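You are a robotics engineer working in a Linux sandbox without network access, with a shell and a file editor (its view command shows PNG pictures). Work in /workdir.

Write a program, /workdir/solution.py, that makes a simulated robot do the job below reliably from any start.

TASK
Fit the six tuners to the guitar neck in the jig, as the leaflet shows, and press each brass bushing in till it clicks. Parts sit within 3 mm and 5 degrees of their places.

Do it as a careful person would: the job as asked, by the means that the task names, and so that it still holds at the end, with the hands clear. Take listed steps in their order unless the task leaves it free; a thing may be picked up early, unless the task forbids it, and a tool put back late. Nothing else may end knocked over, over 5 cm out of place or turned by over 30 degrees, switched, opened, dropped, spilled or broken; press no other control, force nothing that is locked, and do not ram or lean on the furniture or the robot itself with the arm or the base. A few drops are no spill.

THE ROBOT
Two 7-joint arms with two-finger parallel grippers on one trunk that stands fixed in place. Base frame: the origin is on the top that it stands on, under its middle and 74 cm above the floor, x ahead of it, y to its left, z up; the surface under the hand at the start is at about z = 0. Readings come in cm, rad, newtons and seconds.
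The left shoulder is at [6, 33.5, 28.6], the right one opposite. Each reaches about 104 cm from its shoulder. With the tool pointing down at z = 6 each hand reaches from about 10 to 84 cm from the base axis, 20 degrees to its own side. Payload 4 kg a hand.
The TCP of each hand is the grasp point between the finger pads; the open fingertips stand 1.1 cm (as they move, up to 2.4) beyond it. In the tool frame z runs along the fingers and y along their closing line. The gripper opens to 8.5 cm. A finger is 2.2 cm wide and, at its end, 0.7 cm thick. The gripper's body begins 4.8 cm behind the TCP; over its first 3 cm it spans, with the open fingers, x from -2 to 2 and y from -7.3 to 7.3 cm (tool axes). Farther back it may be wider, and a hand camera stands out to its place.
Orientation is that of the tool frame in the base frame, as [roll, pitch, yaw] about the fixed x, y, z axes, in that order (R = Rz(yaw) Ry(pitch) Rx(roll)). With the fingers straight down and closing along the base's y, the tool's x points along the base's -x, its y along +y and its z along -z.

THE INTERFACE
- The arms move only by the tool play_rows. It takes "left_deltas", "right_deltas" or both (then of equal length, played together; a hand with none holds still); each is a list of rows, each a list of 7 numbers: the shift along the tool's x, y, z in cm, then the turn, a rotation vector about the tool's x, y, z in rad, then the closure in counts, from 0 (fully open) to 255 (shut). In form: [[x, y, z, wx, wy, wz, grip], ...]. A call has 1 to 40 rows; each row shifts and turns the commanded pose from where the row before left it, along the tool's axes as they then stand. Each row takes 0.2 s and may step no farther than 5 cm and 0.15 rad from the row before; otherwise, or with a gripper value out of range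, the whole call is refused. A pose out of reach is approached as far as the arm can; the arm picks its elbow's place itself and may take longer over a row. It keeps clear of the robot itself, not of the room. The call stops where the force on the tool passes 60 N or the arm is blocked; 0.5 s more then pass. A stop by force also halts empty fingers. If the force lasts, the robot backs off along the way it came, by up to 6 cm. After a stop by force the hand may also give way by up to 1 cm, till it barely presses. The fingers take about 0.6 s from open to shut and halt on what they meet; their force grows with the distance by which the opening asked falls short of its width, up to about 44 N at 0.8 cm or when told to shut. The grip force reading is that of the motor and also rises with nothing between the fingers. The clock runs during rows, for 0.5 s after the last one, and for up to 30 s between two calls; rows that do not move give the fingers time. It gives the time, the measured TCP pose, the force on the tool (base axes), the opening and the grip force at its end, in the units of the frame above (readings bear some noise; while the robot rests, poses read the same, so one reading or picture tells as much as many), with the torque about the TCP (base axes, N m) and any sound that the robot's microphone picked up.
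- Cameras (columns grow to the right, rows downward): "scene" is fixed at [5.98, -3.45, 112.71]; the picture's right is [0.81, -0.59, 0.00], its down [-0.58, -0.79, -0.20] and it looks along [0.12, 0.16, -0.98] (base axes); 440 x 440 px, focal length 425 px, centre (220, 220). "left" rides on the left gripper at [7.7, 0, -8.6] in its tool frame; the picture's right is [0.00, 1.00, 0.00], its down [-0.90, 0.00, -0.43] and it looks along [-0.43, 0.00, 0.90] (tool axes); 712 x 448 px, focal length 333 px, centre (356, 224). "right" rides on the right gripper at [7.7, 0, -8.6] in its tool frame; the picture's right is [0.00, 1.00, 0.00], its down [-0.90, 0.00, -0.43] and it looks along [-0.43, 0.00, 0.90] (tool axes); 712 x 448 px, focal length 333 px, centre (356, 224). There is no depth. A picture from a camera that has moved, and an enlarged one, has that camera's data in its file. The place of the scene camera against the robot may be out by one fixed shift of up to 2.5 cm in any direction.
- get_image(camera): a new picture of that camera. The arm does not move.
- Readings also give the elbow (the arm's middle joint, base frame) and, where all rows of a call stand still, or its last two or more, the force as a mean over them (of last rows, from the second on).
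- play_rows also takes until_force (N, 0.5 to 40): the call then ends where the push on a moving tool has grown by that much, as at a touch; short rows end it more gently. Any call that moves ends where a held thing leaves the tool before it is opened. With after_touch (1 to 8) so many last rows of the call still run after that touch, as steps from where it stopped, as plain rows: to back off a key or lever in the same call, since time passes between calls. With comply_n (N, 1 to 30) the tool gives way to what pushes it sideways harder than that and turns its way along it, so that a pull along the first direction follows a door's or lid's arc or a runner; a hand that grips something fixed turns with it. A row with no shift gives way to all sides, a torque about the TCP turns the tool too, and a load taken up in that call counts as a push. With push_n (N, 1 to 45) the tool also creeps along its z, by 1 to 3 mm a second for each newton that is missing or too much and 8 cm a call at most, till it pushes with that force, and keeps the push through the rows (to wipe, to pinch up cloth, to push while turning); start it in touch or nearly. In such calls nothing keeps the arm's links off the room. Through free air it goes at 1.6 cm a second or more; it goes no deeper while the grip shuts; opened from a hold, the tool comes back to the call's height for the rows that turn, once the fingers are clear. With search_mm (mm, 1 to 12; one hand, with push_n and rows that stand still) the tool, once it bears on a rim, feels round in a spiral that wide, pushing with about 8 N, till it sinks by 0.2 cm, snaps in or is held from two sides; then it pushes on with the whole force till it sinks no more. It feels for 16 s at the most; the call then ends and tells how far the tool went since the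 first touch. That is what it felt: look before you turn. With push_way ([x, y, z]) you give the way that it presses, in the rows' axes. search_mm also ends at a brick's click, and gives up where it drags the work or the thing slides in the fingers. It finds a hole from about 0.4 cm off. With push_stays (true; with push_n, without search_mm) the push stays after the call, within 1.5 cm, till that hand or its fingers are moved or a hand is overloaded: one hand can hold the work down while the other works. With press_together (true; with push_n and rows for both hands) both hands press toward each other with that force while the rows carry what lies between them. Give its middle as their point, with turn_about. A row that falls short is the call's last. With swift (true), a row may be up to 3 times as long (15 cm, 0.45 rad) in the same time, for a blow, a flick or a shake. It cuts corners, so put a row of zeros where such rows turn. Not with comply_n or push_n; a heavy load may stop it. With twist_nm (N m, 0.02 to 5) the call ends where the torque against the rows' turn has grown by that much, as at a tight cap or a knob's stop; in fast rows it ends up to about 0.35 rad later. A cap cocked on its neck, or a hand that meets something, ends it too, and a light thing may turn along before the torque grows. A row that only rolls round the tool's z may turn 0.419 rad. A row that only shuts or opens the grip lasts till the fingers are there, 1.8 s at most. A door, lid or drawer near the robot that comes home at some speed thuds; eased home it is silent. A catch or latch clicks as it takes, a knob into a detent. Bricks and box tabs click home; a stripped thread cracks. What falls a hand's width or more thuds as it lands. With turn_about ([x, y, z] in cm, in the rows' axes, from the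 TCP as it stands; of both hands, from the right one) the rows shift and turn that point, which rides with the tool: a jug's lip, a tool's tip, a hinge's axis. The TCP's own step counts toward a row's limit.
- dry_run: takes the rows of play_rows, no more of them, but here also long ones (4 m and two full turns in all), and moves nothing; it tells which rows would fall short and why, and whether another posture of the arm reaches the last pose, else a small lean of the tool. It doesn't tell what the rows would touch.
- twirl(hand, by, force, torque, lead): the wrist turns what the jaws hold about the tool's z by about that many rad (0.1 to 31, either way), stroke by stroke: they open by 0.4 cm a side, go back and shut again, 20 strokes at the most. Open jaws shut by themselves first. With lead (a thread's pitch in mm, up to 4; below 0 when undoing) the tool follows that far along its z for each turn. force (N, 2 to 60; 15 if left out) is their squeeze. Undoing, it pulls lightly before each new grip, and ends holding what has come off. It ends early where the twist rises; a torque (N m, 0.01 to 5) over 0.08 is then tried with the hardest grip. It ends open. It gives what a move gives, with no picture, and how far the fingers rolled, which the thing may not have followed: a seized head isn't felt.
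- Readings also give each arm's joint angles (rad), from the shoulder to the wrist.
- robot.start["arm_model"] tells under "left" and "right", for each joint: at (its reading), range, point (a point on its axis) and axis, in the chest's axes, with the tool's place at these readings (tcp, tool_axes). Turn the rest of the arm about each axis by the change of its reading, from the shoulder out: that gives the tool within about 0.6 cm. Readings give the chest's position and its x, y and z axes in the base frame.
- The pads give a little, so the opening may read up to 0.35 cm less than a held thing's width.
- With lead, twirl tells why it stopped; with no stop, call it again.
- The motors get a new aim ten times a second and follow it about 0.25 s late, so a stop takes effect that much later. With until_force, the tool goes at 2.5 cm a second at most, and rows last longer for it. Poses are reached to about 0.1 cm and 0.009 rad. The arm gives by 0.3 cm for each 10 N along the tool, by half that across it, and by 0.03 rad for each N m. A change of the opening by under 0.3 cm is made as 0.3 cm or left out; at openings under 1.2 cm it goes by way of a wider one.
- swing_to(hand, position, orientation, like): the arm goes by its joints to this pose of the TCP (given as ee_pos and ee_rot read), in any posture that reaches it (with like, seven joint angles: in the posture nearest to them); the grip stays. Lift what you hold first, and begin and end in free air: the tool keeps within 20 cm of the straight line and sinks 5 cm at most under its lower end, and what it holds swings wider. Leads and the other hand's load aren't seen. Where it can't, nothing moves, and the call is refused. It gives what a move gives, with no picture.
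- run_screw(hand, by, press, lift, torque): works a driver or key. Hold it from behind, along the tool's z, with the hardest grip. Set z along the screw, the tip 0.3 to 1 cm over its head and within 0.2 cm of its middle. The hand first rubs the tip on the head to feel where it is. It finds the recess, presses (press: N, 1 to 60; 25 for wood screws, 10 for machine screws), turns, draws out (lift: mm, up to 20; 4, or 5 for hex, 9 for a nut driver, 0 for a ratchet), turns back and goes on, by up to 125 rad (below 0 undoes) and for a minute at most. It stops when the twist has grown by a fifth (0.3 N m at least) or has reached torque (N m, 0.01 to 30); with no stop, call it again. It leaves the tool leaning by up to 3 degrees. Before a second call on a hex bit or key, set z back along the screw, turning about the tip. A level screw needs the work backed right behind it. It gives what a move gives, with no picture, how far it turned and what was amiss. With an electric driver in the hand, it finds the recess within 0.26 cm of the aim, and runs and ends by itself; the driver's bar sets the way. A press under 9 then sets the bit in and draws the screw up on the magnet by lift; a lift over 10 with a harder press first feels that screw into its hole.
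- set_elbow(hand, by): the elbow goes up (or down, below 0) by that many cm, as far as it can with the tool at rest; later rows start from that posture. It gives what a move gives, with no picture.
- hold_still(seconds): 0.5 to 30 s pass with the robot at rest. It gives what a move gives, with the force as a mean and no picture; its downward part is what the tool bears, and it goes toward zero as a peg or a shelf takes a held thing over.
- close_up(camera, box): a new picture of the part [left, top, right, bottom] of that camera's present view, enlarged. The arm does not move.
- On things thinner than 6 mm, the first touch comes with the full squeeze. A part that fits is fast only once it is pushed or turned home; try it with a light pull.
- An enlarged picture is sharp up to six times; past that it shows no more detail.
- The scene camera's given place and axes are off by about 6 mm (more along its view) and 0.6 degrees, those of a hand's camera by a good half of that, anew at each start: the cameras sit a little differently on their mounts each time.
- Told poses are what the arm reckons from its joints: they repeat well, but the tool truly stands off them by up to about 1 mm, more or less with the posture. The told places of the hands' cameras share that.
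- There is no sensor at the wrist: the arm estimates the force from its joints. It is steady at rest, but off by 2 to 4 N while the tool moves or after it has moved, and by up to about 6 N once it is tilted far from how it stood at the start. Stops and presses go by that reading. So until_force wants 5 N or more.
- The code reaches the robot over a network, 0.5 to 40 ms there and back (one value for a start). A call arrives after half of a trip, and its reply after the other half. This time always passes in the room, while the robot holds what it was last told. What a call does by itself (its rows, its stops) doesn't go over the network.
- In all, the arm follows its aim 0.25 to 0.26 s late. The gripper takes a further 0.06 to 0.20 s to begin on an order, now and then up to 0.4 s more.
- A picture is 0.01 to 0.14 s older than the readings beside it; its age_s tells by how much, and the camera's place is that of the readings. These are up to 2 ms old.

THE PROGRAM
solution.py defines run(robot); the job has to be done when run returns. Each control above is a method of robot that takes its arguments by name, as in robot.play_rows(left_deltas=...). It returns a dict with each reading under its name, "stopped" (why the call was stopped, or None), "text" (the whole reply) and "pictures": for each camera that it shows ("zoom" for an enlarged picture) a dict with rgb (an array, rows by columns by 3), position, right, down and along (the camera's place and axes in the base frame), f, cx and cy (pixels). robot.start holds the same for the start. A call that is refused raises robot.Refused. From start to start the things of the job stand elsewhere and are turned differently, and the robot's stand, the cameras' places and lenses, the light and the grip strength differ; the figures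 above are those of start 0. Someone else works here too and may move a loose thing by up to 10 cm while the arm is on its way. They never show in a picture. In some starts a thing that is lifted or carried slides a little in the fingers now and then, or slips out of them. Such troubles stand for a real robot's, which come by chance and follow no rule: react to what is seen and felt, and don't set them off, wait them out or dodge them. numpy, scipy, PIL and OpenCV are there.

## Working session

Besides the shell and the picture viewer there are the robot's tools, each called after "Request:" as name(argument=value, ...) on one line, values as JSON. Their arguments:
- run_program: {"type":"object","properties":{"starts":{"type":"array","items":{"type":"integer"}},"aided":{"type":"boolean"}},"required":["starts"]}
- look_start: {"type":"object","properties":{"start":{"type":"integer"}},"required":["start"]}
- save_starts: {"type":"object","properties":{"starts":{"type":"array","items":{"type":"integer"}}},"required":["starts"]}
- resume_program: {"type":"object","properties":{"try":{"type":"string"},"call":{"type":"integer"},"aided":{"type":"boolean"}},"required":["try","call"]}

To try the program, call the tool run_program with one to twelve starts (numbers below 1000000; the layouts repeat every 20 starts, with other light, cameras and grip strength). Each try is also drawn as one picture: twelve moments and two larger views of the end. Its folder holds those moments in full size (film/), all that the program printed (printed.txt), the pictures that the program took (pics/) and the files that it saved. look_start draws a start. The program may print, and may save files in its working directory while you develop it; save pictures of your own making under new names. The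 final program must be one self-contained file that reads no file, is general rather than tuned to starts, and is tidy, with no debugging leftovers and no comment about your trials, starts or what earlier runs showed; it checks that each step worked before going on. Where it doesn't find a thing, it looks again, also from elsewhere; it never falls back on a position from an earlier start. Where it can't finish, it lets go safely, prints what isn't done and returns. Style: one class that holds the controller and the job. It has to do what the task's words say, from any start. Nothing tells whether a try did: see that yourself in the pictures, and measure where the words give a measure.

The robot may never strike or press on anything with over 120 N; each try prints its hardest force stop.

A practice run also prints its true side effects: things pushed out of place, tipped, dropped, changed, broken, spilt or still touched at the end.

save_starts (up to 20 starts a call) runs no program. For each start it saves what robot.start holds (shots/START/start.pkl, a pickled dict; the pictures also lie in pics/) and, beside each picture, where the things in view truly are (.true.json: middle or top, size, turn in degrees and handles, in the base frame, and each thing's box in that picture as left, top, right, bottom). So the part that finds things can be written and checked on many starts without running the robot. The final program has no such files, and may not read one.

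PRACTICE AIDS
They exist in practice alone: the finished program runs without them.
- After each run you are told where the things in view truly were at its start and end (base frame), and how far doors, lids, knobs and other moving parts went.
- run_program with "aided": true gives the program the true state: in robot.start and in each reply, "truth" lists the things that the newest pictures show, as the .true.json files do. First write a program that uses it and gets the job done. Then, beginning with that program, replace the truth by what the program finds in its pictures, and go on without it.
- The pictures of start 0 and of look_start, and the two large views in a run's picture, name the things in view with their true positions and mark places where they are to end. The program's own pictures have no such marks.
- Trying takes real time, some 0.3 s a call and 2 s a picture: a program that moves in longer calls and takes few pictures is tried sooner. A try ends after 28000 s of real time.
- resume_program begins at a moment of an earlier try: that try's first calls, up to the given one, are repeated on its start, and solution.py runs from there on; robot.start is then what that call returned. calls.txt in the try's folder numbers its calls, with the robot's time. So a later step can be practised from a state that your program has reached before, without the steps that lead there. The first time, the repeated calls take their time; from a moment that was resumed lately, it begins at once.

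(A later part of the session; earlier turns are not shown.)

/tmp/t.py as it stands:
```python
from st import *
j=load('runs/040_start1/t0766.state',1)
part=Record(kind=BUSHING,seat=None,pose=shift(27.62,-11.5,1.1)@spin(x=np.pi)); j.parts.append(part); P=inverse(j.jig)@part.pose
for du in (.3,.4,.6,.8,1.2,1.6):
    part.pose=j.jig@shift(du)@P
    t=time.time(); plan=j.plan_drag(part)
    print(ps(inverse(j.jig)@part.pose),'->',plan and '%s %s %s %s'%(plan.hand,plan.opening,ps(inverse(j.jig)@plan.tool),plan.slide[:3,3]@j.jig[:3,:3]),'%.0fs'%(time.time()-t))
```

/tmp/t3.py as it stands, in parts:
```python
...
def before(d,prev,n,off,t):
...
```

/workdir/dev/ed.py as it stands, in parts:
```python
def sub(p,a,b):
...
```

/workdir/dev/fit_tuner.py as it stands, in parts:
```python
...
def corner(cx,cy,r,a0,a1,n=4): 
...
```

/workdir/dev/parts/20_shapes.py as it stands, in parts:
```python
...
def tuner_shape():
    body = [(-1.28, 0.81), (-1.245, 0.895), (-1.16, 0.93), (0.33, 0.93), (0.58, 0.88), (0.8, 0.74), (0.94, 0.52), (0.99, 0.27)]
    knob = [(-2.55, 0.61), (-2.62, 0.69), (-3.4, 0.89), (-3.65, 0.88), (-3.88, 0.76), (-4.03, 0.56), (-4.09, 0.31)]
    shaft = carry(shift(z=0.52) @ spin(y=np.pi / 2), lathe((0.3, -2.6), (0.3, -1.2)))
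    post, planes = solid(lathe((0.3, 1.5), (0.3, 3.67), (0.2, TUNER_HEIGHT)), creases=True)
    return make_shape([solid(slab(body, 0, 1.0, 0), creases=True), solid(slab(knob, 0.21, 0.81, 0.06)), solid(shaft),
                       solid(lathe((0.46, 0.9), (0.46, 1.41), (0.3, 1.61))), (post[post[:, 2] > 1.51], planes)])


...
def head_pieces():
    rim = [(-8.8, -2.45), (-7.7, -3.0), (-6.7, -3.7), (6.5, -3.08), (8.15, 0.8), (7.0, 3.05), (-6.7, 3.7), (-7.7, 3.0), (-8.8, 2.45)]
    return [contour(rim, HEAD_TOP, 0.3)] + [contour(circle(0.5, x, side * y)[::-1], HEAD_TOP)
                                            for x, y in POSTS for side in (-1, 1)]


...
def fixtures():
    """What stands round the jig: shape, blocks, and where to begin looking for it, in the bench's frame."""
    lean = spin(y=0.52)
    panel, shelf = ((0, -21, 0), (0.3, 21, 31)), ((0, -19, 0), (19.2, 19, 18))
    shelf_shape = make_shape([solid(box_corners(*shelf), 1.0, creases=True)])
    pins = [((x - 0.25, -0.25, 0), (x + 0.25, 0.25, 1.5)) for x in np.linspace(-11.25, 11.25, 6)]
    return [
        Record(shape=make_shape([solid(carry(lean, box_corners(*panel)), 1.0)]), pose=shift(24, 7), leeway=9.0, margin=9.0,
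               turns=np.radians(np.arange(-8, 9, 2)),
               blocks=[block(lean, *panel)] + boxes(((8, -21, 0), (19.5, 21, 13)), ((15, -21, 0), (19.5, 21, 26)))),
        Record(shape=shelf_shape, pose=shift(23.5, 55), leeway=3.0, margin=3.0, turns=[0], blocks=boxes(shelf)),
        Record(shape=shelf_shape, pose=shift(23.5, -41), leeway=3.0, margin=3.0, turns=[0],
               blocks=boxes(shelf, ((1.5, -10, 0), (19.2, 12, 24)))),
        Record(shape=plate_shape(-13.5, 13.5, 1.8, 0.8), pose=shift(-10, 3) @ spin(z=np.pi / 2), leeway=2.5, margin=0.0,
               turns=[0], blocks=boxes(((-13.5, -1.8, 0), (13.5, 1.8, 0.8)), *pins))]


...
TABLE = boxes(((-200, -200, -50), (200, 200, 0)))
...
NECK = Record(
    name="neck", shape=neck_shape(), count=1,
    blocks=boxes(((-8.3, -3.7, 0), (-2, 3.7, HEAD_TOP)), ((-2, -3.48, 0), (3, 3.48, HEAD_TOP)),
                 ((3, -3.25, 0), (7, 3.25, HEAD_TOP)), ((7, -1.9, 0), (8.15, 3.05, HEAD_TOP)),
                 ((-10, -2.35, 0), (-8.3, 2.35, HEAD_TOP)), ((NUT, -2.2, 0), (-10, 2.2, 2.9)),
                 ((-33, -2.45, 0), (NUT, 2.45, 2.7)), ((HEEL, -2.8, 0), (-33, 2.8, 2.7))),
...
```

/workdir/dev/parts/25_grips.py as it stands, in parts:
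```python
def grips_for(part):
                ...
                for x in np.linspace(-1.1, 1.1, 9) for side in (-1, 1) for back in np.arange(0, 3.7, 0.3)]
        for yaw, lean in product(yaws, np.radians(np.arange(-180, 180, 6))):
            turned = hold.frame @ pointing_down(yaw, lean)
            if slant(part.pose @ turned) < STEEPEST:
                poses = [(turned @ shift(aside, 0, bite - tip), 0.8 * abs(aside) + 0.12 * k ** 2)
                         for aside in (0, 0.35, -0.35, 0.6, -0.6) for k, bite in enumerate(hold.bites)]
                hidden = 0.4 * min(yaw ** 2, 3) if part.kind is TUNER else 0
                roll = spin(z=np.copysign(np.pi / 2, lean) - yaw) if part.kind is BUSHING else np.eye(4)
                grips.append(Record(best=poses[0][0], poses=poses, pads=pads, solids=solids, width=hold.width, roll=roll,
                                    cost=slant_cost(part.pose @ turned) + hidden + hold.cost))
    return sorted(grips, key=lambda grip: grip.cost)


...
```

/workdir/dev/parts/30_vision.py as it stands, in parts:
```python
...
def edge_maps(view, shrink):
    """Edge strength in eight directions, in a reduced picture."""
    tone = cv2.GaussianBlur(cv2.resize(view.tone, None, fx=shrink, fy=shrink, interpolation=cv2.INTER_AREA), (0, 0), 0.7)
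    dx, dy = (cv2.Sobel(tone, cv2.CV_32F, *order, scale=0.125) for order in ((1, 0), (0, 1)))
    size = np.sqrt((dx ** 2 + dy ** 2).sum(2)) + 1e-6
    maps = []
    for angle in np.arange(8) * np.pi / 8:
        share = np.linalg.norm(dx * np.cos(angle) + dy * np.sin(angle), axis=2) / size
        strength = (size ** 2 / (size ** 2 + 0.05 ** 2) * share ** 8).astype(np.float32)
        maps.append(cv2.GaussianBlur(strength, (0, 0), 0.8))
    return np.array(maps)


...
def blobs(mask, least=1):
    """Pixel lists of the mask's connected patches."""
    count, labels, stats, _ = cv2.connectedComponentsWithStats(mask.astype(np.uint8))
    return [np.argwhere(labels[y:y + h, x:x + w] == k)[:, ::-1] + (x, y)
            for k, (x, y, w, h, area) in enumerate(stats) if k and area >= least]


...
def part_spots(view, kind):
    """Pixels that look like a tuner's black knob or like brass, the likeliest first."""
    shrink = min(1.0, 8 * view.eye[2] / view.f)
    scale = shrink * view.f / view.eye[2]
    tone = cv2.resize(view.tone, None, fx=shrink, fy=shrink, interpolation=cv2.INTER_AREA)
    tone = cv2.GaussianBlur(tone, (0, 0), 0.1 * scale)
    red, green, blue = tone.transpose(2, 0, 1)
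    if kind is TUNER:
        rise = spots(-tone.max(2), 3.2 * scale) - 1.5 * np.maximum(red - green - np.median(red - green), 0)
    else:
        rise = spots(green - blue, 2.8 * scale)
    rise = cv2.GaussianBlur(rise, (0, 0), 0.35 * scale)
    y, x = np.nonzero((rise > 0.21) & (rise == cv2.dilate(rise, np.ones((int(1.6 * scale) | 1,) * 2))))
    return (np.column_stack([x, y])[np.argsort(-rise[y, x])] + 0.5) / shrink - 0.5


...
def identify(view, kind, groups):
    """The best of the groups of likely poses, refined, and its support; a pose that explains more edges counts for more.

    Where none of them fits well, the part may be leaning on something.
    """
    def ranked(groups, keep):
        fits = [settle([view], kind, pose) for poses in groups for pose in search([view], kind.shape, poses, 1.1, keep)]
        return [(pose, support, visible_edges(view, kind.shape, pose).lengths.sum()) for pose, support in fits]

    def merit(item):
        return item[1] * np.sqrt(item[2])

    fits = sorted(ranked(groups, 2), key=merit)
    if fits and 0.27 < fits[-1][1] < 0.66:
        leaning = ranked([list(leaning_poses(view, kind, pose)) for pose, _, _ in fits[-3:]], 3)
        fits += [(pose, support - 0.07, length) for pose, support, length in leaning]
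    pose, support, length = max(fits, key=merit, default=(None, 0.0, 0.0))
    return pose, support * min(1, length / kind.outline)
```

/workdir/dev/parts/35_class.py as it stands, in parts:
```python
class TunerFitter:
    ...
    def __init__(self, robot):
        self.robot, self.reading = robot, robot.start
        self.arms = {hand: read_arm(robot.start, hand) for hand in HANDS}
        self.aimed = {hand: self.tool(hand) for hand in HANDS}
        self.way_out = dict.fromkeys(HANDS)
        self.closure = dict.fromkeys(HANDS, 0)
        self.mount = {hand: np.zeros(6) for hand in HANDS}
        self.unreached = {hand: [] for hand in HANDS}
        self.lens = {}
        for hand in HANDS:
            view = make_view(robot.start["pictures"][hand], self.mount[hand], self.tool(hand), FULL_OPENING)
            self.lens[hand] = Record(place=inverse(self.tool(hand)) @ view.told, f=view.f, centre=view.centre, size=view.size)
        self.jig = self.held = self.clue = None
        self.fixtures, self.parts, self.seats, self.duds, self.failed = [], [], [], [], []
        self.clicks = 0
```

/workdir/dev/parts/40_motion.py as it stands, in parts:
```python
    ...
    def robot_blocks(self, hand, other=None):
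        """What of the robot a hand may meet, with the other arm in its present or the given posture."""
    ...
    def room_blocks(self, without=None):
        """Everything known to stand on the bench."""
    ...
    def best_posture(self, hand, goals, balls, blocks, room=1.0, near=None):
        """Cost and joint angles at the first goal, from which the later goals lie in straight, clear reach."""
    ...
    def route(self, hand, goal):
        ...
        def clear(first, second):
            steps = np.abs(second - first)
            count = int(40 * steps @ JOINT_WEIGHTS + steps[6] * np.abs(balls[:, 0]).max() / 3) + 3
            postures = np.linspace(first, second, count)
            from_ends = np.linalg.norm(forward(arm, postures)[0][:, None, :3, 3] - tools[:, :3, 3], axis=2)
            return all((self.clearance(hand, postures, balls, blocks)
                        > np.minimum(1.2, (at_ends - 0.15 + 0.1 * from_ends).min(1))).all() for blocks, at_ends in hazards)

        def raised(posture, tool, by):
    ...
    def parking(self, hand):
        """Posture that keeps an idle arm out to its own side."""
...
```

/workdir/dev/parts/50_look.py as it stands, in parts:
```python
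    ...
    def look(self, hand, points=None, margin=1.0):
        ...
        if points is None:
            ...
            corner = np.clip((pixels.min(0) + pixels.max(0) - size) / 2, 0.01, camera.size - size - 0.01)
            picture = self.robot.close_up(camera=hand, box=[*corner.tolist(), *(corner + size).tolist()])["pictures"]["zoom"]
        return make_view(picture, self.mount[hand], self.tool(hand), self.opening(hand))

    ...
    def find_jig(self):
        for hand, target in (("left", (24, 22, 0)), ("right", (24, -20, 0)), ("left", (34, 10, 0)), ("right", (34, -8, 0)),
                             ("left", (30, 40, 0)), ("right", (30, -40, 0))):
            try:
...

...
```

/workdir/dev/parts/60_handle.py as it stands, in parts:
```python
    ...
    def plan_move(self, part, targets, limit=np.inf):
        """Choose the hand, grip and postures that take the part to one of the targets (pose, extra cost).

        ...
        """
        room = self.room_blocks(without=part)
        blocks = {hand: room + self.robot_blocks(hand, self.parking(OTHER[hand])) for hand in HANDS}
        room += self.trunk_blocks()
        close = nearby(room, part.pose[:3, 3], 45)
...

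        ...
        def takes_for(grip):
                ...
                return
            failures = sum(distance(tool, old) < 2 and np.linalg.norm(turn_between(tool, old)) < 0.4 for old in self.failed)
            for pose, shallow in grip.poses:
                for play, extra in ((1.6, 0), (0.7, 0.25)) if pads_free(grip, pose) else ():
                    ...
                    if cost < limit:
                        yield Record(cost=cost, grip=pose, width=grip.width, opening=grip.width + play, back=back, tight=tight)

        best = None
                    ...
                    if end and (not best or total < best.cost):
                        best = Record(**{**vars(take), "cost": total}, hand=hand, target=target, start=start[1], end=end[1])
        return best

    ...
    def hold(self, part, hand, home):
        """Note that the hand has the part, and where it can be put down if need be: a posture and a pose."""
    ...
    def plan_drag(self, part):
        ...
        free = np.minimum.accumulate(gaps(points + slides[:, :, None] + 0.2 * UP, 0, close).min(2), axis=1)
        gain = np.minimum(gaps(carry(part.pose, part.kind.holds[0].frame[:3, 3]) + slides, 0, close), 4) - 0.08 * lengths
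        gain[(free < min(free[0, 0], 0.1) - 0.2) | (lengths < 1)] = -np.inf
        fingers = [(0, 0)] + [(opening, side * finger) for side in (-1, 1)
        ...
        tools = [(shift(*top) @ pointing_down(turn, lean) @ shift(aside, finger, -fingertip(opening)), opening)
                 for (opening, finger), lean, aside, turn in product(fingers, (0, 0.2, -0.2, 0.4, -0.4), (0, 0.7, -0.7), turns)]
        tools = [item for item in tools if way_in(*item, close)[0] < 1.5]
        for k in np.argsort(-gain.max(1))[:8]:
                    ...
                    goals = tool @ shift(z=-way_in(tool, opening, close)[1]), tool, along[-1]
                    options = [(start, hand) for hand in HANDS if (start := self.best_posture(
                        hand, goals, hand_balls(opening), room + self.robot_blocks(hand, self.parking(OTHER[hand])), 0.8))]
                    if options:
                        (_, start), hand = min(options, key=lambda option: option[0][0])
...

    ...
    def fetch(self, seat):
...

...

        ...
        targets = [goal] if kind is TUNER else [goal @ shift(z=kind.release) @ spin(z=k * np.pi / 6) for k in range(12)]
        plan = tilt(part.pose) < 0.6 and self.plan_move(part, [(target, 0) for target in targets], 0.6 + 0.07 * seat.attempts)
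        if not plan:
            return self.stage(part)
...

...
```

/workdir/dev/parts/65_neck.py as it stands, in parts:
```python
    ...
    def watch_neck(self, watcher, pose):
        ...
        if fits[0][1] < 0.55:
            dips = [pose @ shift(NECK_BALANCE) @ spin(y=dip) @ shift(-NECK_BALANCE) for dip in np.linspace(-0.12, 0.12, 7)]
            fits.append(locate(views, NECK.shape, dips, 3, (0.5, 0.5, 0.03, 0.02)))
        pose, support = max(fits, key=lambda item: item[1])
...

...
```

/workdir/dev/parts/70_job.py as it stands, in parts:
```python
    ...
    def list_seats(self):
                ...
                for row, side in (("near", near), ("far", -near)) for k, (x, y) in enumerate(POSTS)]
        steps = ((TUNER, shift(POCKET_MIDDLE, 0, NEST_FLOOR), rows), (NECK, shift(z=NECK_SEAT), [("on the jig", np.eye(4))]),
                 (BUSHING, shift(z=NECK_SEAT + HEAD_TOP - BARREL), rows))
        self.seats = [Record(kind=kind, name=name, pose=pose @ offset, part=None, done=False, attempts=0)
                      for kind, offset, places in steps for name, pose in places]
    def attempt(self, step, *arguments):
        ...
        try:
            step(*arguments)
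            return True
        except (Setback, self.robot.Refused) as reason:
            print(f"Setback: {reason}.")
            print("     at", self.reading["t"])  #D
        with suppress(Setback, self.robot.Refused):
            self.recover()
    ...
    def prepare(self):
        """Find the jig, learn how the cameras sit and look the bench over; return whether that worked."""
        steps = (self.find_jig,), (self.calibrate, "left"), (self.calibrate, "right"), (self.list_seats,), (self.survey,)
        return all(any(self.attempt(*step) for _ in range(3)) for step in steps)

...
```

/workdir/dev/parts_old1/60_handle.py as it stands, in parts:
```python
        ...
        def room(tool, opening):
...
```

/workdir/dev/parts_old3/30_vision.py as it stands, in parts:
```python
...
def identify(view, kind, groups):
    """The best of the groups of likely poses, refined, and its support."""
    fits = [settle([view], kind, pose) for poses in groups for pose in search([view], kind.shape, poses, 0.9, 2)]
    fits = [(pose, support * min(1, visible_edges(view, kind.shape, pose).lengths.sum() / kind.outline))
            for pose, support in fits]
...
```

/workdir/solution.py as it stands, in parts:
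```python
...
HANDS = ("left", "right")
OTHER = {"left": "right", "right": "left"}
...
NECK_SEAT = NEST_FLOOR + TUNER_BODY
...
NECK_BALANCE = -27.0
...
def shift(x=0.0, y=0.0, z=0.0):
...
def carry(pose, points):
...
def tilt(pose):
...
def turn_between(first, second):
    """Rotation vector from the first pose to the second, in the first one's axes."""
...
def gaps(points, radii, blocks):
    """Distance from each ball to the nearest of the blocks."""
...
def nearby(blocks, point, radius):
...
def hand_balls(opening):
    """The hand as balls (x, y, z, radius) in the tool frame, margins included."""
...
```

```bash
cd /workdir; cp solution.py /tmp/before.py; cat > /tmp/e.py <<'E'
from ed import *
sub('20_shapes.py','(0.8, 0.74), (0.94, 0.52), (0.99, 0.27)]','(0.8, 0.74),\n            (0.94, 0.52), (0.99, 0.27)]')
sub('20_shapes.py','(7.0, 3.05), (-6.7, 3.7), (-7.7, 3.0)','(7.0, 3.05),\n           (-6.7, 3.7), (-7.7, 3.0)')
sub('20_shapes.py','''pose=shift(24, 7), leeway=9.0, margin=9.0,
               turns=''','''pose=shift(24, 7),
               leeway=9.0, margin=9.0, turns=''')
sub('25_grips.py','''width=hold.width, roll=roll,
                                    cost=''','''width=hold.width,
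                                    roll=roll, cost=''')
sub('30_vision.py','''    tone = cv2.GaussianBlur(cv2.resize(view.tone, None, fx=shrink, fy=shrink, interpolation=cv2.INTER_AREA), (0, 0), 0.7)
''','''    tone = cv2.resize(view.tone, None, fx=shrink, fy=shrink, interpolation=cv2.INTER_AREA)
    tone = cv2.GaussianBlur(tone, (0, 0), 0.7)
''')
sub('30_vision.py','''refined, and its support; a pose that explains more edges counts for more.

    Where none of them fits well, the part may be leaning on something.''','''refined, and its support.

    A pose that explains more edges counts for more.  Where none fits well, the part may be leaning on something.''')
sub('30_vision.py','count, labels, stats, _ = cv2','_, labels, stats, _ = cv2')
sub('35_class.py','@ view.told, f=view.f, centre=view.centre, size=view.size)','@ view.told,\n                                     f=view.f, centre=view.centre, size=view.size)')
sub('40_motion.py','''.min(1))).all() for blocks, at_ends in hazards)''','''.min(1))).all()
                       for blocks, at_ends in hazards)''')
sub('50_look.py','''            picture = self.robot.close_up(camera=hand, box=[*corner.tolist(), *(corner + size).tolist()])["pictures"]["zoom"]
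''','''            picture = self.robot.close_up(camera=hand, box=np.r_[corner, corner + size].tolist())["pictures"]["zoom"]
''')
sub('50_look.py','''("left", (34, 10, 0)), ("right", (34, -8, 0)),
                             ("left"''','''("left", (34, 10, 0)),
                             ("right", (34, -8, 0)), ("left"''')
sub('60_handle.py','''turn_between(tool, old)) < 0.4 for old in self.failed)''','''turn_between(tool, old)) < 0.4
                           for old in self.failed)''')
sub('60_handle.py','''opening=grip.width + play, back=back, tight=tight)''','''opening=grip.width + play,
                                     back=back, tight=tight)''')
sub('60_handle.py','''hand=hand, target=target, start=start[1], end=end[1])''','''hand=hand, target=target,
                                      start=start[1], end=end[1])''')
sub('60_handle.py','''        gain = np.minimum(gaps(carry(part.pose, part.kind.holds[0].frame[:3, 3]) + slides, 0, close), 4) - 0.08 * lengths
''','''        handle = carry(part.pose, part.kind.holds[0].frame[:3, 3])
        gain = np.minimum(gaps(handle + slides, 0, close), 4) - 0.08 * lengths
''')
sub('60_handle.py','''                 for (opening, finger), lean, aside, turn in product(fingers, (0, 0.2, -0.2, 0.4, -0.4), (0, 0.7, -0.7), turns)]
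''','''                 for opening, finger in fingers for lean in (0, 0.2, -0.2, 0.4, -0.4)
                 for aside in (0, 0.7, -0.7) for turn in turns]
''')
sub('60_handle.py','''                    options = [(start, hand) for hand in HANDS if (start := self.best_posture(
                        hand, goals, hand_balls(opening), room + self.robot_blocks(hand, self.parking(OTHER[hand])), 0.8))]
''','''                    options = [(start, hand) for hand in HANDS
                               if (start := self.best_posture(hand, goals, hand_balls(opening), blocks[hand], 0.8))]
''')
sub('60_handle.py','''        room = self.room_blocks(without=part)
        close = nearby(room[len(TABLE):]''','''        room = self.room_blocks(without=part)
        blocks = {hand: room + self.robot_blocks(hand, self.parking(OTHER[hand])) for hand in HANDS}
        close = nearby(room[len(TABLE):]''')
sub('60_handle.py','''        plan = tilt(part.pose) < 0.6 and self.plan_move(part, [(target, 0) for target in targets], 0.6 + 0.07 * seat.attempts)
''','''        limit = 0.6 + 0.07 * seat.attempts
        plan = tilt(part.pose) < 0.6 and self.plan_move(part, [(target, 0) for target in targets], limit)
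''')
sub('65_neck.py','''@ shift(-NECK_BALANCE) for dip in''','''@ shift(-NECK_BALANCE)
                    for dip in''')
sub('70_job.py','''rows), (NECK, shift(z=NECK_SEAT), [("on the jig", np.eye(4))]),
''','''rows),
                 (NECK, shift(z=NECK_SEAT), [("on the jig", np.eye(4))]),
''')
sub('70_job.py','''        steps = (self.find_jig,), (self.calibrate, "left"), (self.calibrate, "right"), (self.list_seats,), (self.survey,)
''','''        steps = ((self.find_jig,), (self.calibrate, "left"), (self.calibrate, "right"),
                 (self.list_seats,), (self.survey,))
''')
sub('70_job.py','''        try:
            step(*arguments)
            return True
        except (Setback, self.robot.Refused) as reason:''','''        troubles = Setback, self.robot.Refused, ValueError
        try:
            step(*arguments)
            return True
        except troubles as reason:''')
sub('70_job.py','with suppress(Setback, self.robot.Refused):','with suppress(*troubles):')
E
dev/pd /tmp/e.py && sh dev/build.sh && python3 dev/final.py && python3 - <<'E'
import ast,difflib
a,b=(ast.unparse(ast.parse(open(f).read())).split('\n') for f in ('/tmp/before.py','/workdir/solution.py'))
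for l in difflib.unified_diff(a,b,lineterm='',n=0):
    if l[0] in '+-': print(l[:150])
E
dev/pd /tmp/t.py | tail -2; grep -n "#" solution.py | grep -v -- "-----"
```

```text
1888 lines; longest 120
--- 
+++ 
-    tone = cv2.GaussianBlur(cv2.resize(view.tone, None, fx=shrink, fy=shrink, interpolation=cv2.INTER_AREA), (0, 0), 0.7)
+    tone = cv2.resize(view.tone, None, fx=shrink, fy=shrink, interpolation=cv2.INTER_AREA)
+    tone = cv2.GaussianBlur(tone, (0, 0), 0.7)
-    count, labels, stats, _ = cv2.connectedComponentsWithStats(mask.astype(np.uint8))
+    _, labels, stats, _ = cv2.connectedComponentsWithStats(mask.astype(np.uint8))
-    """The best of the groups of likely poses, refined, and its support; a pose that explains more edges counts for more.
-
-    Where none of them fits well, the part may be leaning on something.
+    """The best of the groups of likely poses, refined, and its support.
+
+    A pose that explains more edges counts for more.  Where none fits well, the part may be leaning on something.
-            picture = self.robot.close_up(camera=hand, box=[*corner.tolist(), *(corner + size).tolist()])['pictures']['zoom']
+            picture = self.robot.close_up(camera=hand, box=np.r_[corner, corner + size].tolist())['pictures']['zoom']
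+        blocks = {hand: room + self.robot_blocks(hand, self.parking(OTHER[hand])) for hand in HANDS}
-        gain = np.minimum(gaps(carry(part.pose, part.kind.holds[0].frame[:3, 3]) + slides, 0, close), 4) - 0.08 * lengths
+        handle = carry(part.pose, part.kind.holds[0].frame[:3, 3])
+        gain = np.minimum(gaps(handle + slides, 0, close), 4) - 0.08 * lengths
-        tools = [(shift(*top) @ pointing_down(turn, lean) @ shift(aside, finger, -fingertip(opening)), opening) for (opening, finger), lean, aside, t
+        tools = [(shift(*top) @ pointing_down(turn, lean) @ shift(aside, finger, -fingertip(opening)), opening) for opening, finger in fingers for le
-                    options = [(start, hand) for hand in HANDS if (start := self.best_posture(hand, goals, hand_balls(opening), room + self.robot_blo
+                    options = [(start, hand) for hand in HANDS if (start := self.best_posture(hand, goals, hand_balls(opening), blocks[hand], 0.8))]
-        plan = tilt(part.pose) < 0.6 and self.plan_move(part, [(target, 0) for target in targets], 0.6 + 0.07 * seat.attempts)
+        limit = 0.6 + 0.07 * seat.attempts
+        plan = tilt(part.pose) < 0.6 and self.plan_move(part, [(target, 0) for target in targets], limit)
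+        troubles = (Setback, self.robot.Refused, ValueError)
-        except (Setback, self.robot.Refused) as reason:
+        except troubles as reason:
-        with suppress(Setback, self.robot.Refused):
+        with suppress(*troubles):
[-2.42  5.79  1.1 ] y-135.2 t180.0 -> left 2.6 [-3.5   7.22  3.48] y60.0 t180.0 [0. 4. 0.] 7s
[-2.02  5.79  1.1 ] y-135.2 t180.0 -> left 3.3 [-3.97  7.33  2.97] y90.0 t157.1 [0. 4. 0.] 7s
407:# outline: the length of a part's edges that must be in sight; doubt, firm: the share that must show, loose and held.
408:# holds: where the jaws close (along the frame's y, or any way round its z), and how far their tips may reach past it.
409:# rests: the ways a part can lie, each with the number of headings to try; from one with none it topples on.
410:# rim, release: heights over its seat where a part first meets it, and to which it is lowered.
411:# play, force: how far off its seat it still goes in, and the push (N) at which it counts as stuck.
1617:                    # The touch tells the rim's true height, and so how far along the line of sight it lies.
```

```bash
cd /workdir && wc -l solution.py && python3 -c "import ast;ast.parse(open('solution.py').read());print('ok')" && grep -n "open(\|imwrite\|pickle\|truth\|save" solution.py | head; cp solution.py dev/final_candidate1.py; head -60 solution.py
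```

```text
1888 solution.py
ok
"""Fit six tuners to a guitar neck in its jig and press the six bushings home.

Lengths are in cm, angles in rad, poses are 4 x 4 matrices in the base frame.
The jig and the neck share one frame: its origin lies under the middle pair of
posts, x runs toward the tip of the head and z is up.  A tuner's origin is under
its post, with the knob toward -x; a bushing's is at the end of its barrel.
"""
import re
from contextlib import suppress
from itertools import product
from types import SimpleNamespace as Record

import cv2
import numpy as np
from scipy.ndimage import gaussian_filter1d
from scipy.optimize import least_squares
from scipy.spatial import ConvexHull
from scipy.spatial.transform import Rotation

HANDS = ("left", "right")
OTHER = {"left": "right", "right": "left"}
UP = np.array([0.0, 0.0, 1.0])
FULL_OPENING = 8.52
CAMERA_IN_TOOL = np.array([7.7, 0.0, -8.6])
CAMERA_PITCH = 0.4445
HOVER = 6.0
FACING, ANY_WAY = (np.pi, 2.85, -2.85), (0, 0.3, -0.3, np.pi, 2.8, -2.8)
OUTLOOKS = ((16, -10, -0.35, FACING), (-14, -10, 0, ANY_WAY), (16, 32, -0.35, FACING), (-14, 32, 0, ANY_WAY))
PROBES = ((0, 0, 0), (0, 0, 0), (1, 0, 0), (-1, 0, 0), (0, 1, 0), (0, -1, 0), (0, 0, 1), (0, 0, -1), (2, 0, 0),
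          (-2, 0, 0), (1, 1, 0), (1, -1, 0), (-1, 1, 0), (-1, -1, 0), (0, 2, 0), (0, -2, 0), (3, 0, 0), (-3, 0, 0))

POSTS = ((-4.0, 2.22), (0.0, 2.02), (4.0, 1.82))
NEST_FLOOR, NEST_TOP, POCKET_MIDDLE = 2.0, 2.6, -0.025
TUNER_BODY, TUNER_HEIGHT = 1.1, 3.8
NECK_SEAT = NEST_FLOOR + TUNER_BODY
HEAD_TOP, BOARD_TOP = 1.4, 2.6
NUT, HEEL, SCALE_LENGTH = -10.5, -57.6, 64.8
NECK_BALANCE = -27.0
BARREL, BUSHING_HEIGHT = 0.7, 1.1
STEEPEST = 1.08
JOINT_WEIGHTS = np.array([1, 1, 0.75, 0.75, 0.45, 0.45, 0.075])


class Setback(Exception):
    """A step did not work out; the caller may look again and retry."""


# ---------------------------------------------------------------- geometry

def shift(x=0.0, y=0.0, z=0.0):
    pose = np.eye(4)
    pose[:3, 3] = x, y, z
    return pose


def spin(x=0.0, y=0.0, z=0.0):
    pose = np.eye(4)
    pose[:3, :3] = Rotation.from_rotvec([x, y, z]).as_matrix()
    return pose
```

Request:
run_program(starts=[50,51,52,53,54,55,56,57,58,59])

```text
start 50: the program ran to its end; ended at 823 s after 472 calls; force stops 0; side effects: none; picture: runs/046_start50/film.png
truly, at the start (base frame, cm): fretted guitar neck middle [53.6, -3.8, 1.4], turned -91.0 degrees; tuner middle [36.1, 43.5, 1.9], turned -39.0 degrees; tuner middle [44.8, 38.3, 1.9], turned -148.0 degrees; tuner middle [19.5, 20.6, 1.9], turned -107.0 degrees; tuner middle [27.5, 53.8, 1.9], turned 4.0 degrees; tuner middle [66.9, 31.5, 1.9], turned 56.0 degrees; tuner middle [51.4, 51.0, 1.9], turned 0.0 degrees; brass bushing middle [31.6, -4.6, 0.6], turned -105.0 degrees; brass bushing middle [17.6, 7.7, 0.6], turned 144.0 degrees; brass bushing middle [17.3, -5.5, 0.6], turned 109.0 degrees; brass bushing middle [46.0, 6.3, 0.6], turned -24.0 degrees; brass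 bushing middle [21.2, 6.5, 0.6], turned -28.0 degrees; brass bushing middle [17.8, -1.1, 0.6], turned -127.0 degrees; leaflet middle [70.1, 5.1, 13.3], turned -87.0 degrees; nut blanks carton middle [70.2, 47.0, 4.2], turned -93.0 degrees
truly, at the end (base frame, cm): fretted guitar neck middle [37.2, 1.4, 4.5], turned -90.0 degrees; tuner middle [33.9, 30.0, 3.9], turned -90.0 degrees; tuner middle [33.7, 26.0, 3.9], turned -91.0 degrees; tuner middle [33.4, 22.0, 3.9], turned -91.0 degrees; tuner middle [40.7, 30.0, 3.9], turned 90.0 degrees; tuner middle [41.0, 22.0, 3.9], turned 91.0 degrees; tuner middle [40.8, 25.9, 3.9], turned 90.0 degrees; brass bushing middle [39.1, 30.0, 4.4], turned -53.0 degrees; brass bushing middle [35.4, 30.0, 4.4], turned 171.0 degrees; brass bushing middle [39.3, 26.0, 4.4], turned 110.0 degrees; brass bushing middle [35.0, 22.0, 4.4], turned -22.0 degrees; brass bushing middle [35.2, 26.0, 4.4], turned 18.0 degrees; brass bushing middle [39.5, 22.0, 4.4], turned -112.0 degrees
Setback: the bushing has moved.
The job is done.

start 51: the program ran to its end; ended at 1637 s after 739 calls; force stops 0; side effects: none; picture: runs/046_start51/film.png
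truly, at the start (base frame, cm): fretted guitar neck middle [34.1, -26.1, 1.4], turned -90.0 degrees; tuner middle [7.2, 15.6, 1.9], turned 72.0 degrees; tuner middle [12.2, -2.5, 1.9], turned -39.0 degrees; tuner middle [35.7, 13.1, 1.9], turned -101.0 degrees; tuner middle [39.0, 28.2, 1.9], turned 117.0 degrees; tuner middle [18.4, 18.9, 1.9], turned 169.0 degrees; tuner middle [25.4, 16.3, 1.9], turned -49.0 degrees; brass bushing middle [41.5, -18.0, 0.6], turned -34.0 degrees; brass bushing middle [16.3, -42.5, 0.6], turned -97.0 degrees; brass bushing middle [14.3, -6.3, 0.6], turned -157.0 degrees; brass bushing middle [16.4, -19.6, 0.6], turned 10.0 degrees; brass bushing middle [15.4, -24.3, 0.6], turned 29.0 degrees; strap pins carton middle [55.2, -63.0, 21.0], turned -98.0 degrees; dots carton middle [55.2, -56.0, 4.2], turned -90.0 degrees; leaflet middle [55.6, -17.0, 13.3], turned -90.0 degrees; nut blanks carton middle [55.2, 22.0, 4.2], turned -93.0 degrees
truly, at the end (base frame, cm): fretted guitar neck middle [22.3, -23.6, 4.5], turned -90.0 degrees; tuner middle [18.8, 5.0, 3.9], turned -91.0 degrees; tuner middle [18.4, -3.0, 3.9], turned -91.0 degrees; tuner middle [26.1, -3.0, 3.9], turned 90.0 degrees; tuner middle [25.8, 1.0, 3.9], turned 90.0 degrees; tuner middle [18.7, 1.0, 3.9], turned -90.0 degrees; tuner middle [25.6, 5.0, 3.9], turned 90.0 degrees; brass bushing middle [20.4, 5.0, 4.4], turned 17.0 degrees; brass bushing middle [24.1, 5.0, 4.4], turned 150.0 degrees; brass bushing middle [24.5, -3.0, 4.4], turned 85.0 degrees; brass bushing middle [20.0, -3.0, 4.4], turned 39.0 degrees; brass bushing middle [20.2, 1.0, 4.4], turned -11.0 degrees; brass bushing middle [24.3, 1.0, 4.4], turned 68.0 degrees
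the left hand cannot get there
the right hand cannot get there
Setback: the tuner slipped out of the fingers.
Setback: the tuner slipped out of the fingers.
the left hand cannot get there
the right hand cannot get there
the left hand cannot get there
the right hand cannot get there
Setback: the tuner lies otherwise than was thought.
Setback: the tuner slipped out of the fingers.
Setback: the bushing slipped out of the fingers.
Setback: the bushing slipped out of the fingers.
Setback: the bushing slipped out of the fingers.
Setback: the bushing is not where it was.
Setback: the bushing slipped out of the fingers.
Setback: the bushing lies otherwise than was thought.
The job is done.

start 52: the program ran to its end; ended at 89 s after 54 calls; force stops 0; side effects: none; picture: runs/046_start52/film.png
truly, at the start (base frame, cm): fretted guitar neck middle [48.4, -5.0, 1.4], turned -88.0 degrees; tuner middle [36.6, 35.5, 1.9], turned -90.0 degrees; tuner middle [45.3, 38.5, 1.9], turned -90.0 degrees; tuner middle [58.2, 40.9, 1.9], turned 63.0 degrees; tuner middle [46.5, 46.0, 1.9], turned 34.0 degrees; tuner middle [32.5, 46.5, 1.9], turned 76.0 degrees; tuner middle [56.6, 50.7, 1.9], turned -28.0 degrees; brass bushing middle [58.1, 12.9, 0.6], turned 43.0 degrees; brass bushing middle [19.9, 29.1, 0.6], turned -119.0 degrees; brass bushing middle [16.2, 27.2, 0.6], turned 125.0 degrees; brass bushing middle [22.2, 24.3, 0.6], turned 117.0 degrees; nut blanks carton middle [70.2, 47.0, 4.2], turned -93.0 degrees; fret wire carton middle [70.2, 65.0, 4.2], turned -88.0 degrees; leaflet middle [71.2, 7.9, 13.3], turned -90.0 degrees
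truly, at the end (base frame, cm): fretted guitar neck middle [48.4, -5.0, 1.4], turned -88.0 degrees; tuner middle [36.6, 35.5, 1.9], turned -90.0 degrees; tuner middle [45.3, 38.5, 1.9], turned -90.0 degrees; tuner middle [58.2, 40.9, 1.9], turned 63.0 degrees; tuner middle [46.5, 46.0, 1.9], turned 34.0 degrees; tuner middle [32.5, 46.5, 1.9], turned 76.0 degrees; tuner middle [56.6, 50.7, 1.9], turned -28.0 degrees; brass bushing middle [19.9, 29.1, 0.6], turned -119.0 degrees; brass bushing middle [20.8, -6.1, 0.6], turned 15.0 degrees; brass bushing middle [16.2, 27.2, 0.6], turned 125.0 degrees; brass bushing middle [22.2, 24.3, 0.6], turned 117.0 degrees; brass bushing middle [20.1, -13.5, 0.6], turned -10.0 degrees
Setback: the left camera does not see the nest well.
Setback: the left camera does not see the nest well.
Setback: the left camera does not see the nest well.
Not done: the whole job

start 53: the program ran to its end; ended at 750 s after 417 calls; force stops 0; side effects: none; picture: runs/046_start53/film.png
truly, at the start (base frame, cm): fretted guitar neck middle [53.3, -7.8, 1.4], turned -46.0 degrees; tuner middle [16.1, -12.5, 1.9], turned -137.0 degrees; tuner middle [12.3, -1.0, 1.9], turned -160.0 degrees; tuner middle [19.7, -19.5, 1.9], turned 150.0 degrees; tuner middle [19.2, 6.3, 1.9], turned 92.0 degrees; tuner middle [13.9, 13.3, 1.9], turned 135.0 degrees; tuner middle [26.7, 21.9, 1.9], turned 67.0 degrees; brass bushing middle [4.3, -20.0, 0.6], turned -87.0 degrees; brass bushing middle [62.5, -30.2, 0.6], turned -180.0 degrees; brass bushing middle [45.4, -42.6, 0.6], turned -12.0 degrees; brass bushing middle [35.4, -39.5, 0.6], turned -105.0 degrees; brass bushing middle [23.4, -34.7, 0.6], turned -62.0 degrees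; brass bushing middle [32.1, -36.9, 0.6], turned -29.0 degrees; leaflet middle [60.4, 8.1, 13.3], turned -46.0 degrees
truly, at the end (base frame, cm): fretted guitar neck middle [46.5, -22.2, 4.5], turned -45.0 degrees; tuner middle [29.3, -10.3, 3.9], turned -45.0 degrees; tuner middle [26.6, -7.3, 3.9], turned -46.0 degrees; tuner middle [34.7, -5.0, 3.9], turned 134.0 degrees; tuner middle [24.0, -4.4, 3.9], turned -45.0 degrees; tuner middle [31.7, -2.2, 3.9], turned 136.0 degrees; tuner middle [28.8, 0.4, 3.9], turned 135.0 degrees; brass bushing middle [27.7, -6.2, 4.4], turned -41.0 degrees; brass bushing middle [27.7, -0.6, 4.4], turned -150.0 degrees; brass bushing middle [30.7, -3.3, 4.4], turned -2.0 degrees; brass bushing middle [33.6, -6.0, 4.4], turned -102.0 degrees; brass bushing middle [30.4, -9.2, 4.4], turned -33.0 degrees; brass bushing middle [25.1, -3.2, 4.4], turned 17.0 degrees; copper wire spool middle [-12.6, 79.3, 22.0], turned -45.0 degrees; fret wire carton middle [24.9, 46.1, 4.2], turned -43.0 degrees
The job is done.

start 54: the program ran to its end; ended at 1051 s after 532 calls; force stops 0; side effects: none; picture: runs/046_start54/film.png
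truly, at the start (base frame, cm): fretted guitar neck middle [51.6, -7.1, 1.4], turned -94.0 degrees; tuner middle [32.1, 35.0, 1.9], turned 111.0 degrees; tuner middle [37.8, 47.7, 1.9], turned -26.0 degrees; tuner middle [16.9, 19.1, 1.9], turned -64.0 degrees; tuner middle [49.1, 41.4, 1.9], turned -82.0 degrees; tuner middle [56.4, 46.6, 1.9], turned 148.0 degrees; tuner middle [15.9, 33.3, 1.9], turned 40.0 degrees; brass bushing middle [27.6, 27.2, 0.6], turned 165.0 degrees; brass bushing middle [29.3, 19.9, 0.6], turned 19.0 degrees; nut blanks carton middle [70.2, 47.0, 4.2], turned -93.0 degrees; leaflet middle [70.3, 2.8, 13.3], turned -93.0 degrees; fret wire carton middle [70.2, 65.0, 4.2], turned -88.0 degrees
truly, at the end (base frame, cm): fretted guitar neck middle [37.2, 1.5, 4.5], turned -90.0 degrees; tuner middle [33.5, 22.1, 3.9], turned -90.0 degrees; tuner middle [33.9, 30.0, 3.9], turned -89.0 degrees; tuner middle [40.6, 30.1, 3.9], turned 90.0 degrees; tuner middle [33.7, 26.1, 3.9], turned -90.0 degrees; tuner middle [41.0, 22.1, 3.9], turned 90.0 degrees; tuner middle [40.8, 26.0, 3.9], turned 89.0 degrees; brass bushing middle [39.3, 26.1, 4.4], turned 160.0 degrees; brass bushing middle [35.4, 30.1, 4.4], turned -67.0 degrees; brass bushing middle [35.2, 26.1, 4.4], turned 102.0 degrees; brass bushing middle [39.1, 30.1, 4.4], turned 113.0 degrees; brass bushing middle [39.5, 22.1, 4.4], turned -63.0 degrees; brass bushing middle [35.0, 22.1, 4.4], turned -21.0 degrees
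Setback: the tuner slipped out of the fingers.
Setback: the tuner slipped out of the fingers.
Setback: a tuner has left its pocket.
Setback: the tuner slipped out of the fingers.
Setback: the bushing has moved.
Setback: the bushing slipped out of the fingers.
The job is done.

start 55: the program ran to its end; ended at 724 s after 423 calls; force stops 0; side effects: none; picture: runs/046_start55/film.png
truly, at the start (base frame, cm): fretted guitar neck middle [45.1, -15.1, 1.4], turned -95.0 degrees; tuner middle [43.3, 48.7, 1.9], turned -13.0 degrees; tuner middle [13.3, 14.0, 1.9], turned 111.0 degrees; tuner middle [6.8, 19.5, 1.9], turned 93.0 degrees; tuner middle [25.4, 28.1, 1.9], turned -27.0 degrees; tuner middle [26.3, 37.2, 1.9], turned -85.0 degrees; tuner middle [41.8, 34.6, 1.9], turned 96.0 degrees; strap pins carton middle [65.2, -43.0, 21.0], turned -98.0 degrees; dots carton middle [65.2, -36.0, 4.2], turned -90.0 degrees; leaflet middle [65.0, 8.3, 13.3], turned -92.0 degrees; ferrules carton middle [65.2, -54.0, 4.2], turned -87.0 degrees; nut blanks carton middle [65.2, 42.0, 4.2], turned -93.0 degrees
truly, at the end (base frame, cm): fretted guitar neck middle [32.2, -3.6, 4.5], turned -90.0 degrees; tuner middle [35.7, 25.0, 3.9], turned 90.0 degrees; tuner middle [36.0, 17.0, 3.9], turned 90.0 degrees; tuner middle [35.9, 21.0, 3.9], turned 90.0 degrees; tuner middle [28.4, 17.0, 3.9], turned -90.0 degrees; tuner middle [28.7, 21.0, 3.9], turned -90.0 degrees; tuner middle [28.9, 25.0, 3.9], turned -90.0 degrees; brass bushing middle [30.4, 25.0, 4.4], turned -111.0 degrees; brass bushing middle [34.5, 17.0, 4.4], turned 46.0 degrees; brass bushing middle [34.3, 21.0, 4.4], turned 29.0 degrees; brass bushing middle [30.2, 21.0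, 4.4], turned -172.0 degrees; brass bushing middle [30.0, 17.0, 4.4], turned 70.0 degrees; brass bushing middle [34.1, 25.0, 4.4], turned -21.0 degrees
Setback: the bushing has not clicked.
The job is done.

start 56: the program ran to its end; ended at 759 s after 421 calls; force stops 0; side effects: none; picture: runs/046_start56/film.png
truly, at the start (base frame, cm): fretted guitar neck middle [52.0, 0.9, 1.4], turned 91.0 degrees; tuner middle [39.3, 42.7, 1.9], turned 117.0 degrees; tuner middle [17.6, 34.4, 1.9], turned 126.0 degrees; tuner middle [20.4, 27.5, 1.9], turned -66.0 degrees; tuner middle [42.6, 48.9, 1.9], turned 175.0 degrees; tuner middle [51.2, 50.9, 1.9], turned 102.0 degrees; tuner middle [53.0, 43.1, 1.9], turned -81.0 degrees; brass bushing middle [28.2, 42.0, 0.6], turned 114.0 degrees; brass bushing middle [20.5, 18.7, 0.6], turned 0.0 degrees; brass bushing middle [30.1, 1.0, 0.6], turned -126.0 degrees; brass bushing middle [44.4, 1.2, 0.6], turned 123.0 degrees; brass bushing middle [28.7, -12.9, 0.6], turned 84.0 degrees; nut blanks carton middle [70.2, 47.0, 4.2], turned -93.0 degrees; fret wire carton middle [70.2, 65.0, 4.2], turned -88.0 degrees; leaflet middle [69.1, 13.5, 13.3], turned -92.0 degrees
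truly, at the end (base frame, cm): fretted guitar neck middle [37.3, 1.5, 4.5], turned -90.0 degrees; tuner middle [33.6, 26.1, 3.9], turned -90.0 degrees; tuner middle [40.8, 26.0, 3.9], turned 89.0 degrees; tuner middle [33.4, 22.1, 3.9], turned -90.0 degrees; tuner middle [33.8, 30.1, 3.9], turned -90.0 degrees; tuner middle [40.6, 30.1, 3.9], turned 90.0 degrees; tuner middle [41.0, 22.0, 3.9], turned 89.0 degrees; brass bushing middle [35.2, 26.1, 4.4], turned 117.0 degrees; brass bushing middle [35.0, 22.1, 4.4], turned 5.0 degrees; brass bushing middle [35.4, 30.1, 4.4], turned -151.0 degrees; brass bushing middle [39.3, 26.1, 4.4], turned -137.0 degrees; brass bushing middle [39.5, 22.1, 4.4], turned 96.0 degrees; brass bushing middle [39.1, 30.1, 4.4], turned 85.0 degrees
The job is done.

start 57: the program ran to its end; ended at 747 s after 428 calls; force stops 0; side effects: none; picture: runs/046_start57/film.png
truly, at the start (base frame, cm): fretted guitar neck middle [50.3, -36.3, 1.4], turned -90.0 degrees; tuner middle [30.9, -4.4, 1.9], turned -168.0 degrees; tuner middle [48.6, -0.1, 1.9], turned -98.0 degrees; tuner middle [15.2, -15.1, 1.9], turned -74.0 degrees; tuner middle [56.7, -9.9, 1.9], turned 1.0 degrees; tuner middle [59.5, 2.9, 1.9], turned 7.0 degrees; tuner middle [50.4, 19.5, 1.9], turned -55.0 degrees; brass bushing middle [43.5, -46.5, 0.6], turned -145.0 degrees; brass bushing middle [42.3, -2.7, 0.6], turned 78.0 degrees; brass bushing middle [30.4, -40.4, 0.6], turned -43.0 degrees; leaflet middle [71.3, -32.3, 13.3], turned -90.0 degrees; nut blanks carton middle [70.2, 7.0, 4.2], turned -93.0 degrees
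truly, at the end (base frame, cm): fretted guitar neck middle [37.2, -38.5, 4.5], turned -90.0 degrees; tuner middle [33.4, -18.0, 3.9], turned -89.0 degrees; tuner middle [33.6, -14.0, 3.9], turned -90.0 degrees; tuner middle [41.0, -18.0, 3.9], turned 90.0 degrees; tuner middle [33.8, -10.0, 3.9], turned -90.0 degrees; tuner middle [40.8, -14.0, 3.9], turned 90.0 degrees; tuner middle [40.6, -10.0, 3.9], turned 89.0 degrees; brass bushing middle [39.2, -13.9, 4.4], turned -146.0 degrees; brass bushing middle [35.1, -13.9, 4.4], turned -127.0 degrees; brass bushing middle [34.9, -17.9, 4.4], turned 34.0 degrees; brass bushing middle [39.0, -9.9, 4.4], turned 155.0 degrees; brass bushing middle [35.3, -9.9, 4.4], turned -82.0 degrees; brass bushing middle [39.4, -17.9, 4.4], turned -23.0 degrees
The job is done.

start 58: the program ran to its end; ended at 759 s after 443 calls; force stops 0; side effects: none; picture: runs/046_start58/film.png
truly, at the start (base frame, cm): fretted guitar neck middle [43.2, -13.0, 1.4], turned -91.0 degrees; tuner middle [32.1, 40.4, 1.9], turned 57.0 degrees; tuner middle [24.0, 20.5, 1.9], turned -167.0 degrees; tuner middle [48.0, 54.0, 1.9], turned -78.0 degrees; tuner middle [13.1, 26.1, 1.9], turned -62.0 degrees; tuner middle [48.0, 23.9, 1.9], turned -111.0 degrees; tuner middle [45.0, 33.8, 1.9], turned 162.0 degrees; brass bushing middle [23.6, 27.7, 0.6], turned -80.0 degrees; brass bushing middle [50.7, 8.6, 0.6], turned 40.0 degrees; leaflet middle [65.6, 3.0, 13.3], turned -90.0 degrees; nut blanks carton middle [65.2, 42.0, 4.2], turned -93.0 degrees
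truly, at the end (base frame, cm): fretted guitar neck middle [32.2, -3.5, 4.5], turned -90.0 degrees; tuner middle [35.8, 21.1, 3.9], turned 90.0 degrees; tuner middle [28.5, 17.0, 3.9], turned -88.0 degrees; tuner middle [35.7, 25.1, 3.9], turned 90.0 degrees; tuner middle [28.7, 21.1, 3.9], turned -90.0 degrees; tuner middle [36.1, 17.0, 3.9], turned 90.0 degrees; tuner middle [28.9, 25.1, 3.9], turned -90.0 degrees; brass bushing middle [30.2, 21.1, 4.4], turned 54.0 degrees; brass bushing middle [30.0, 17.1, 4.4], turned -113.0 degrees; brass bushing middle [34.1, 25.1, 4.4], turned -32.0 degrees; brass bushing middle [34.5, 17.1, 4.4], turned -24.0 degrees; brass bushing middle [34.3, 21.1, 4.4], turned -99.0 degrees; brass bushing middle [30.4, 25.1, 4.4], turned 33.0 degrees
The job is done.

start 59: the program ran to its end; ended at 984 s after 534 calls; force stops 0; side effects: none; picture: runs/046_start59/film.png
truly, at the start (base frame, cm): fretted guitar neck middle [55.5, -14.7, 1.4], turned -44.0 degrees; tuner middle [20.6, 12.7, 1.9], turned 49.0 degrees; tuner middle [16.9, -19.4, 1.9], turned 7.0 degrees; tuner middle [16.7, 6.5, 1.9], turned -43.0 degrees; tuner middle [21.5, -10.8, 1.9], turned 35.0 degrees; tuner middle [13.3, 19.4, 1.9], turned -2.0 degrees; tuner middle [11.8, -3.8, 1.9], turned -75.0 degrees; brass bushing middle [50.5, 1.9, 0.6], turned -16.0 degrees; brass bushing middle [45.3, -40.8, 0.6], turned -171.0 degrees; brass bushing middle [36.9, -21.7, 0.6], turned -94.0 degrees; brass bushing middle [37.3, -39.4, 0.6], turned 104.0 degrees; brass bushing middle [24.2, -26.1, 0.6], turned 148.0 degrees; brass bushing middle [37.4, -32.4, 0.6], turned -148.0 degrees; leaflet middle [65.5, 6.0, 13.3], turned -45.0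 degrees
truly, at the end (base frame, cm): fretted guitar neck middle [46.5, -22.2, 4.5], turned -45.0 degrees; tuner middle [31.6, -2.3, 3.9], turned 135.0 degrees; tuner middle [34.6, -5.0, 3.9], turned 136.0 degrees; tuner middle [23.9, -4.4, 3.9], turned -46.0 degrees; tuner middle [29.2, -10.3, 3.9], turned -46.0 degrees; tuner middle [28.7, 0.4, 3.9], turned 135.0 degrees; tuner middle [26.5, -7.3, 3.9], turned -47.0 degrees; brass bushing middle [25.0, -3.4, 4.4], turned -37.0 degrees; brass bushing middle [27.6, -0.7, 4.4], turned -65.0 degrees; brass bushing middle [30.3, -9.3, 4.4], turned -153.0 degrees; brass bushing middle [30.5, -3.4, 4.4], turned 112.0 degrees; brass bushing middle [27.6, -6.3, 4.4], turned 149.0 degrees; brass bushing middle [33.5, -6.1, 4.4], turned -69.0 degrees
the left hand cannot get there
Setback: the tuner slipped out of the fingers.
The job is done.
```

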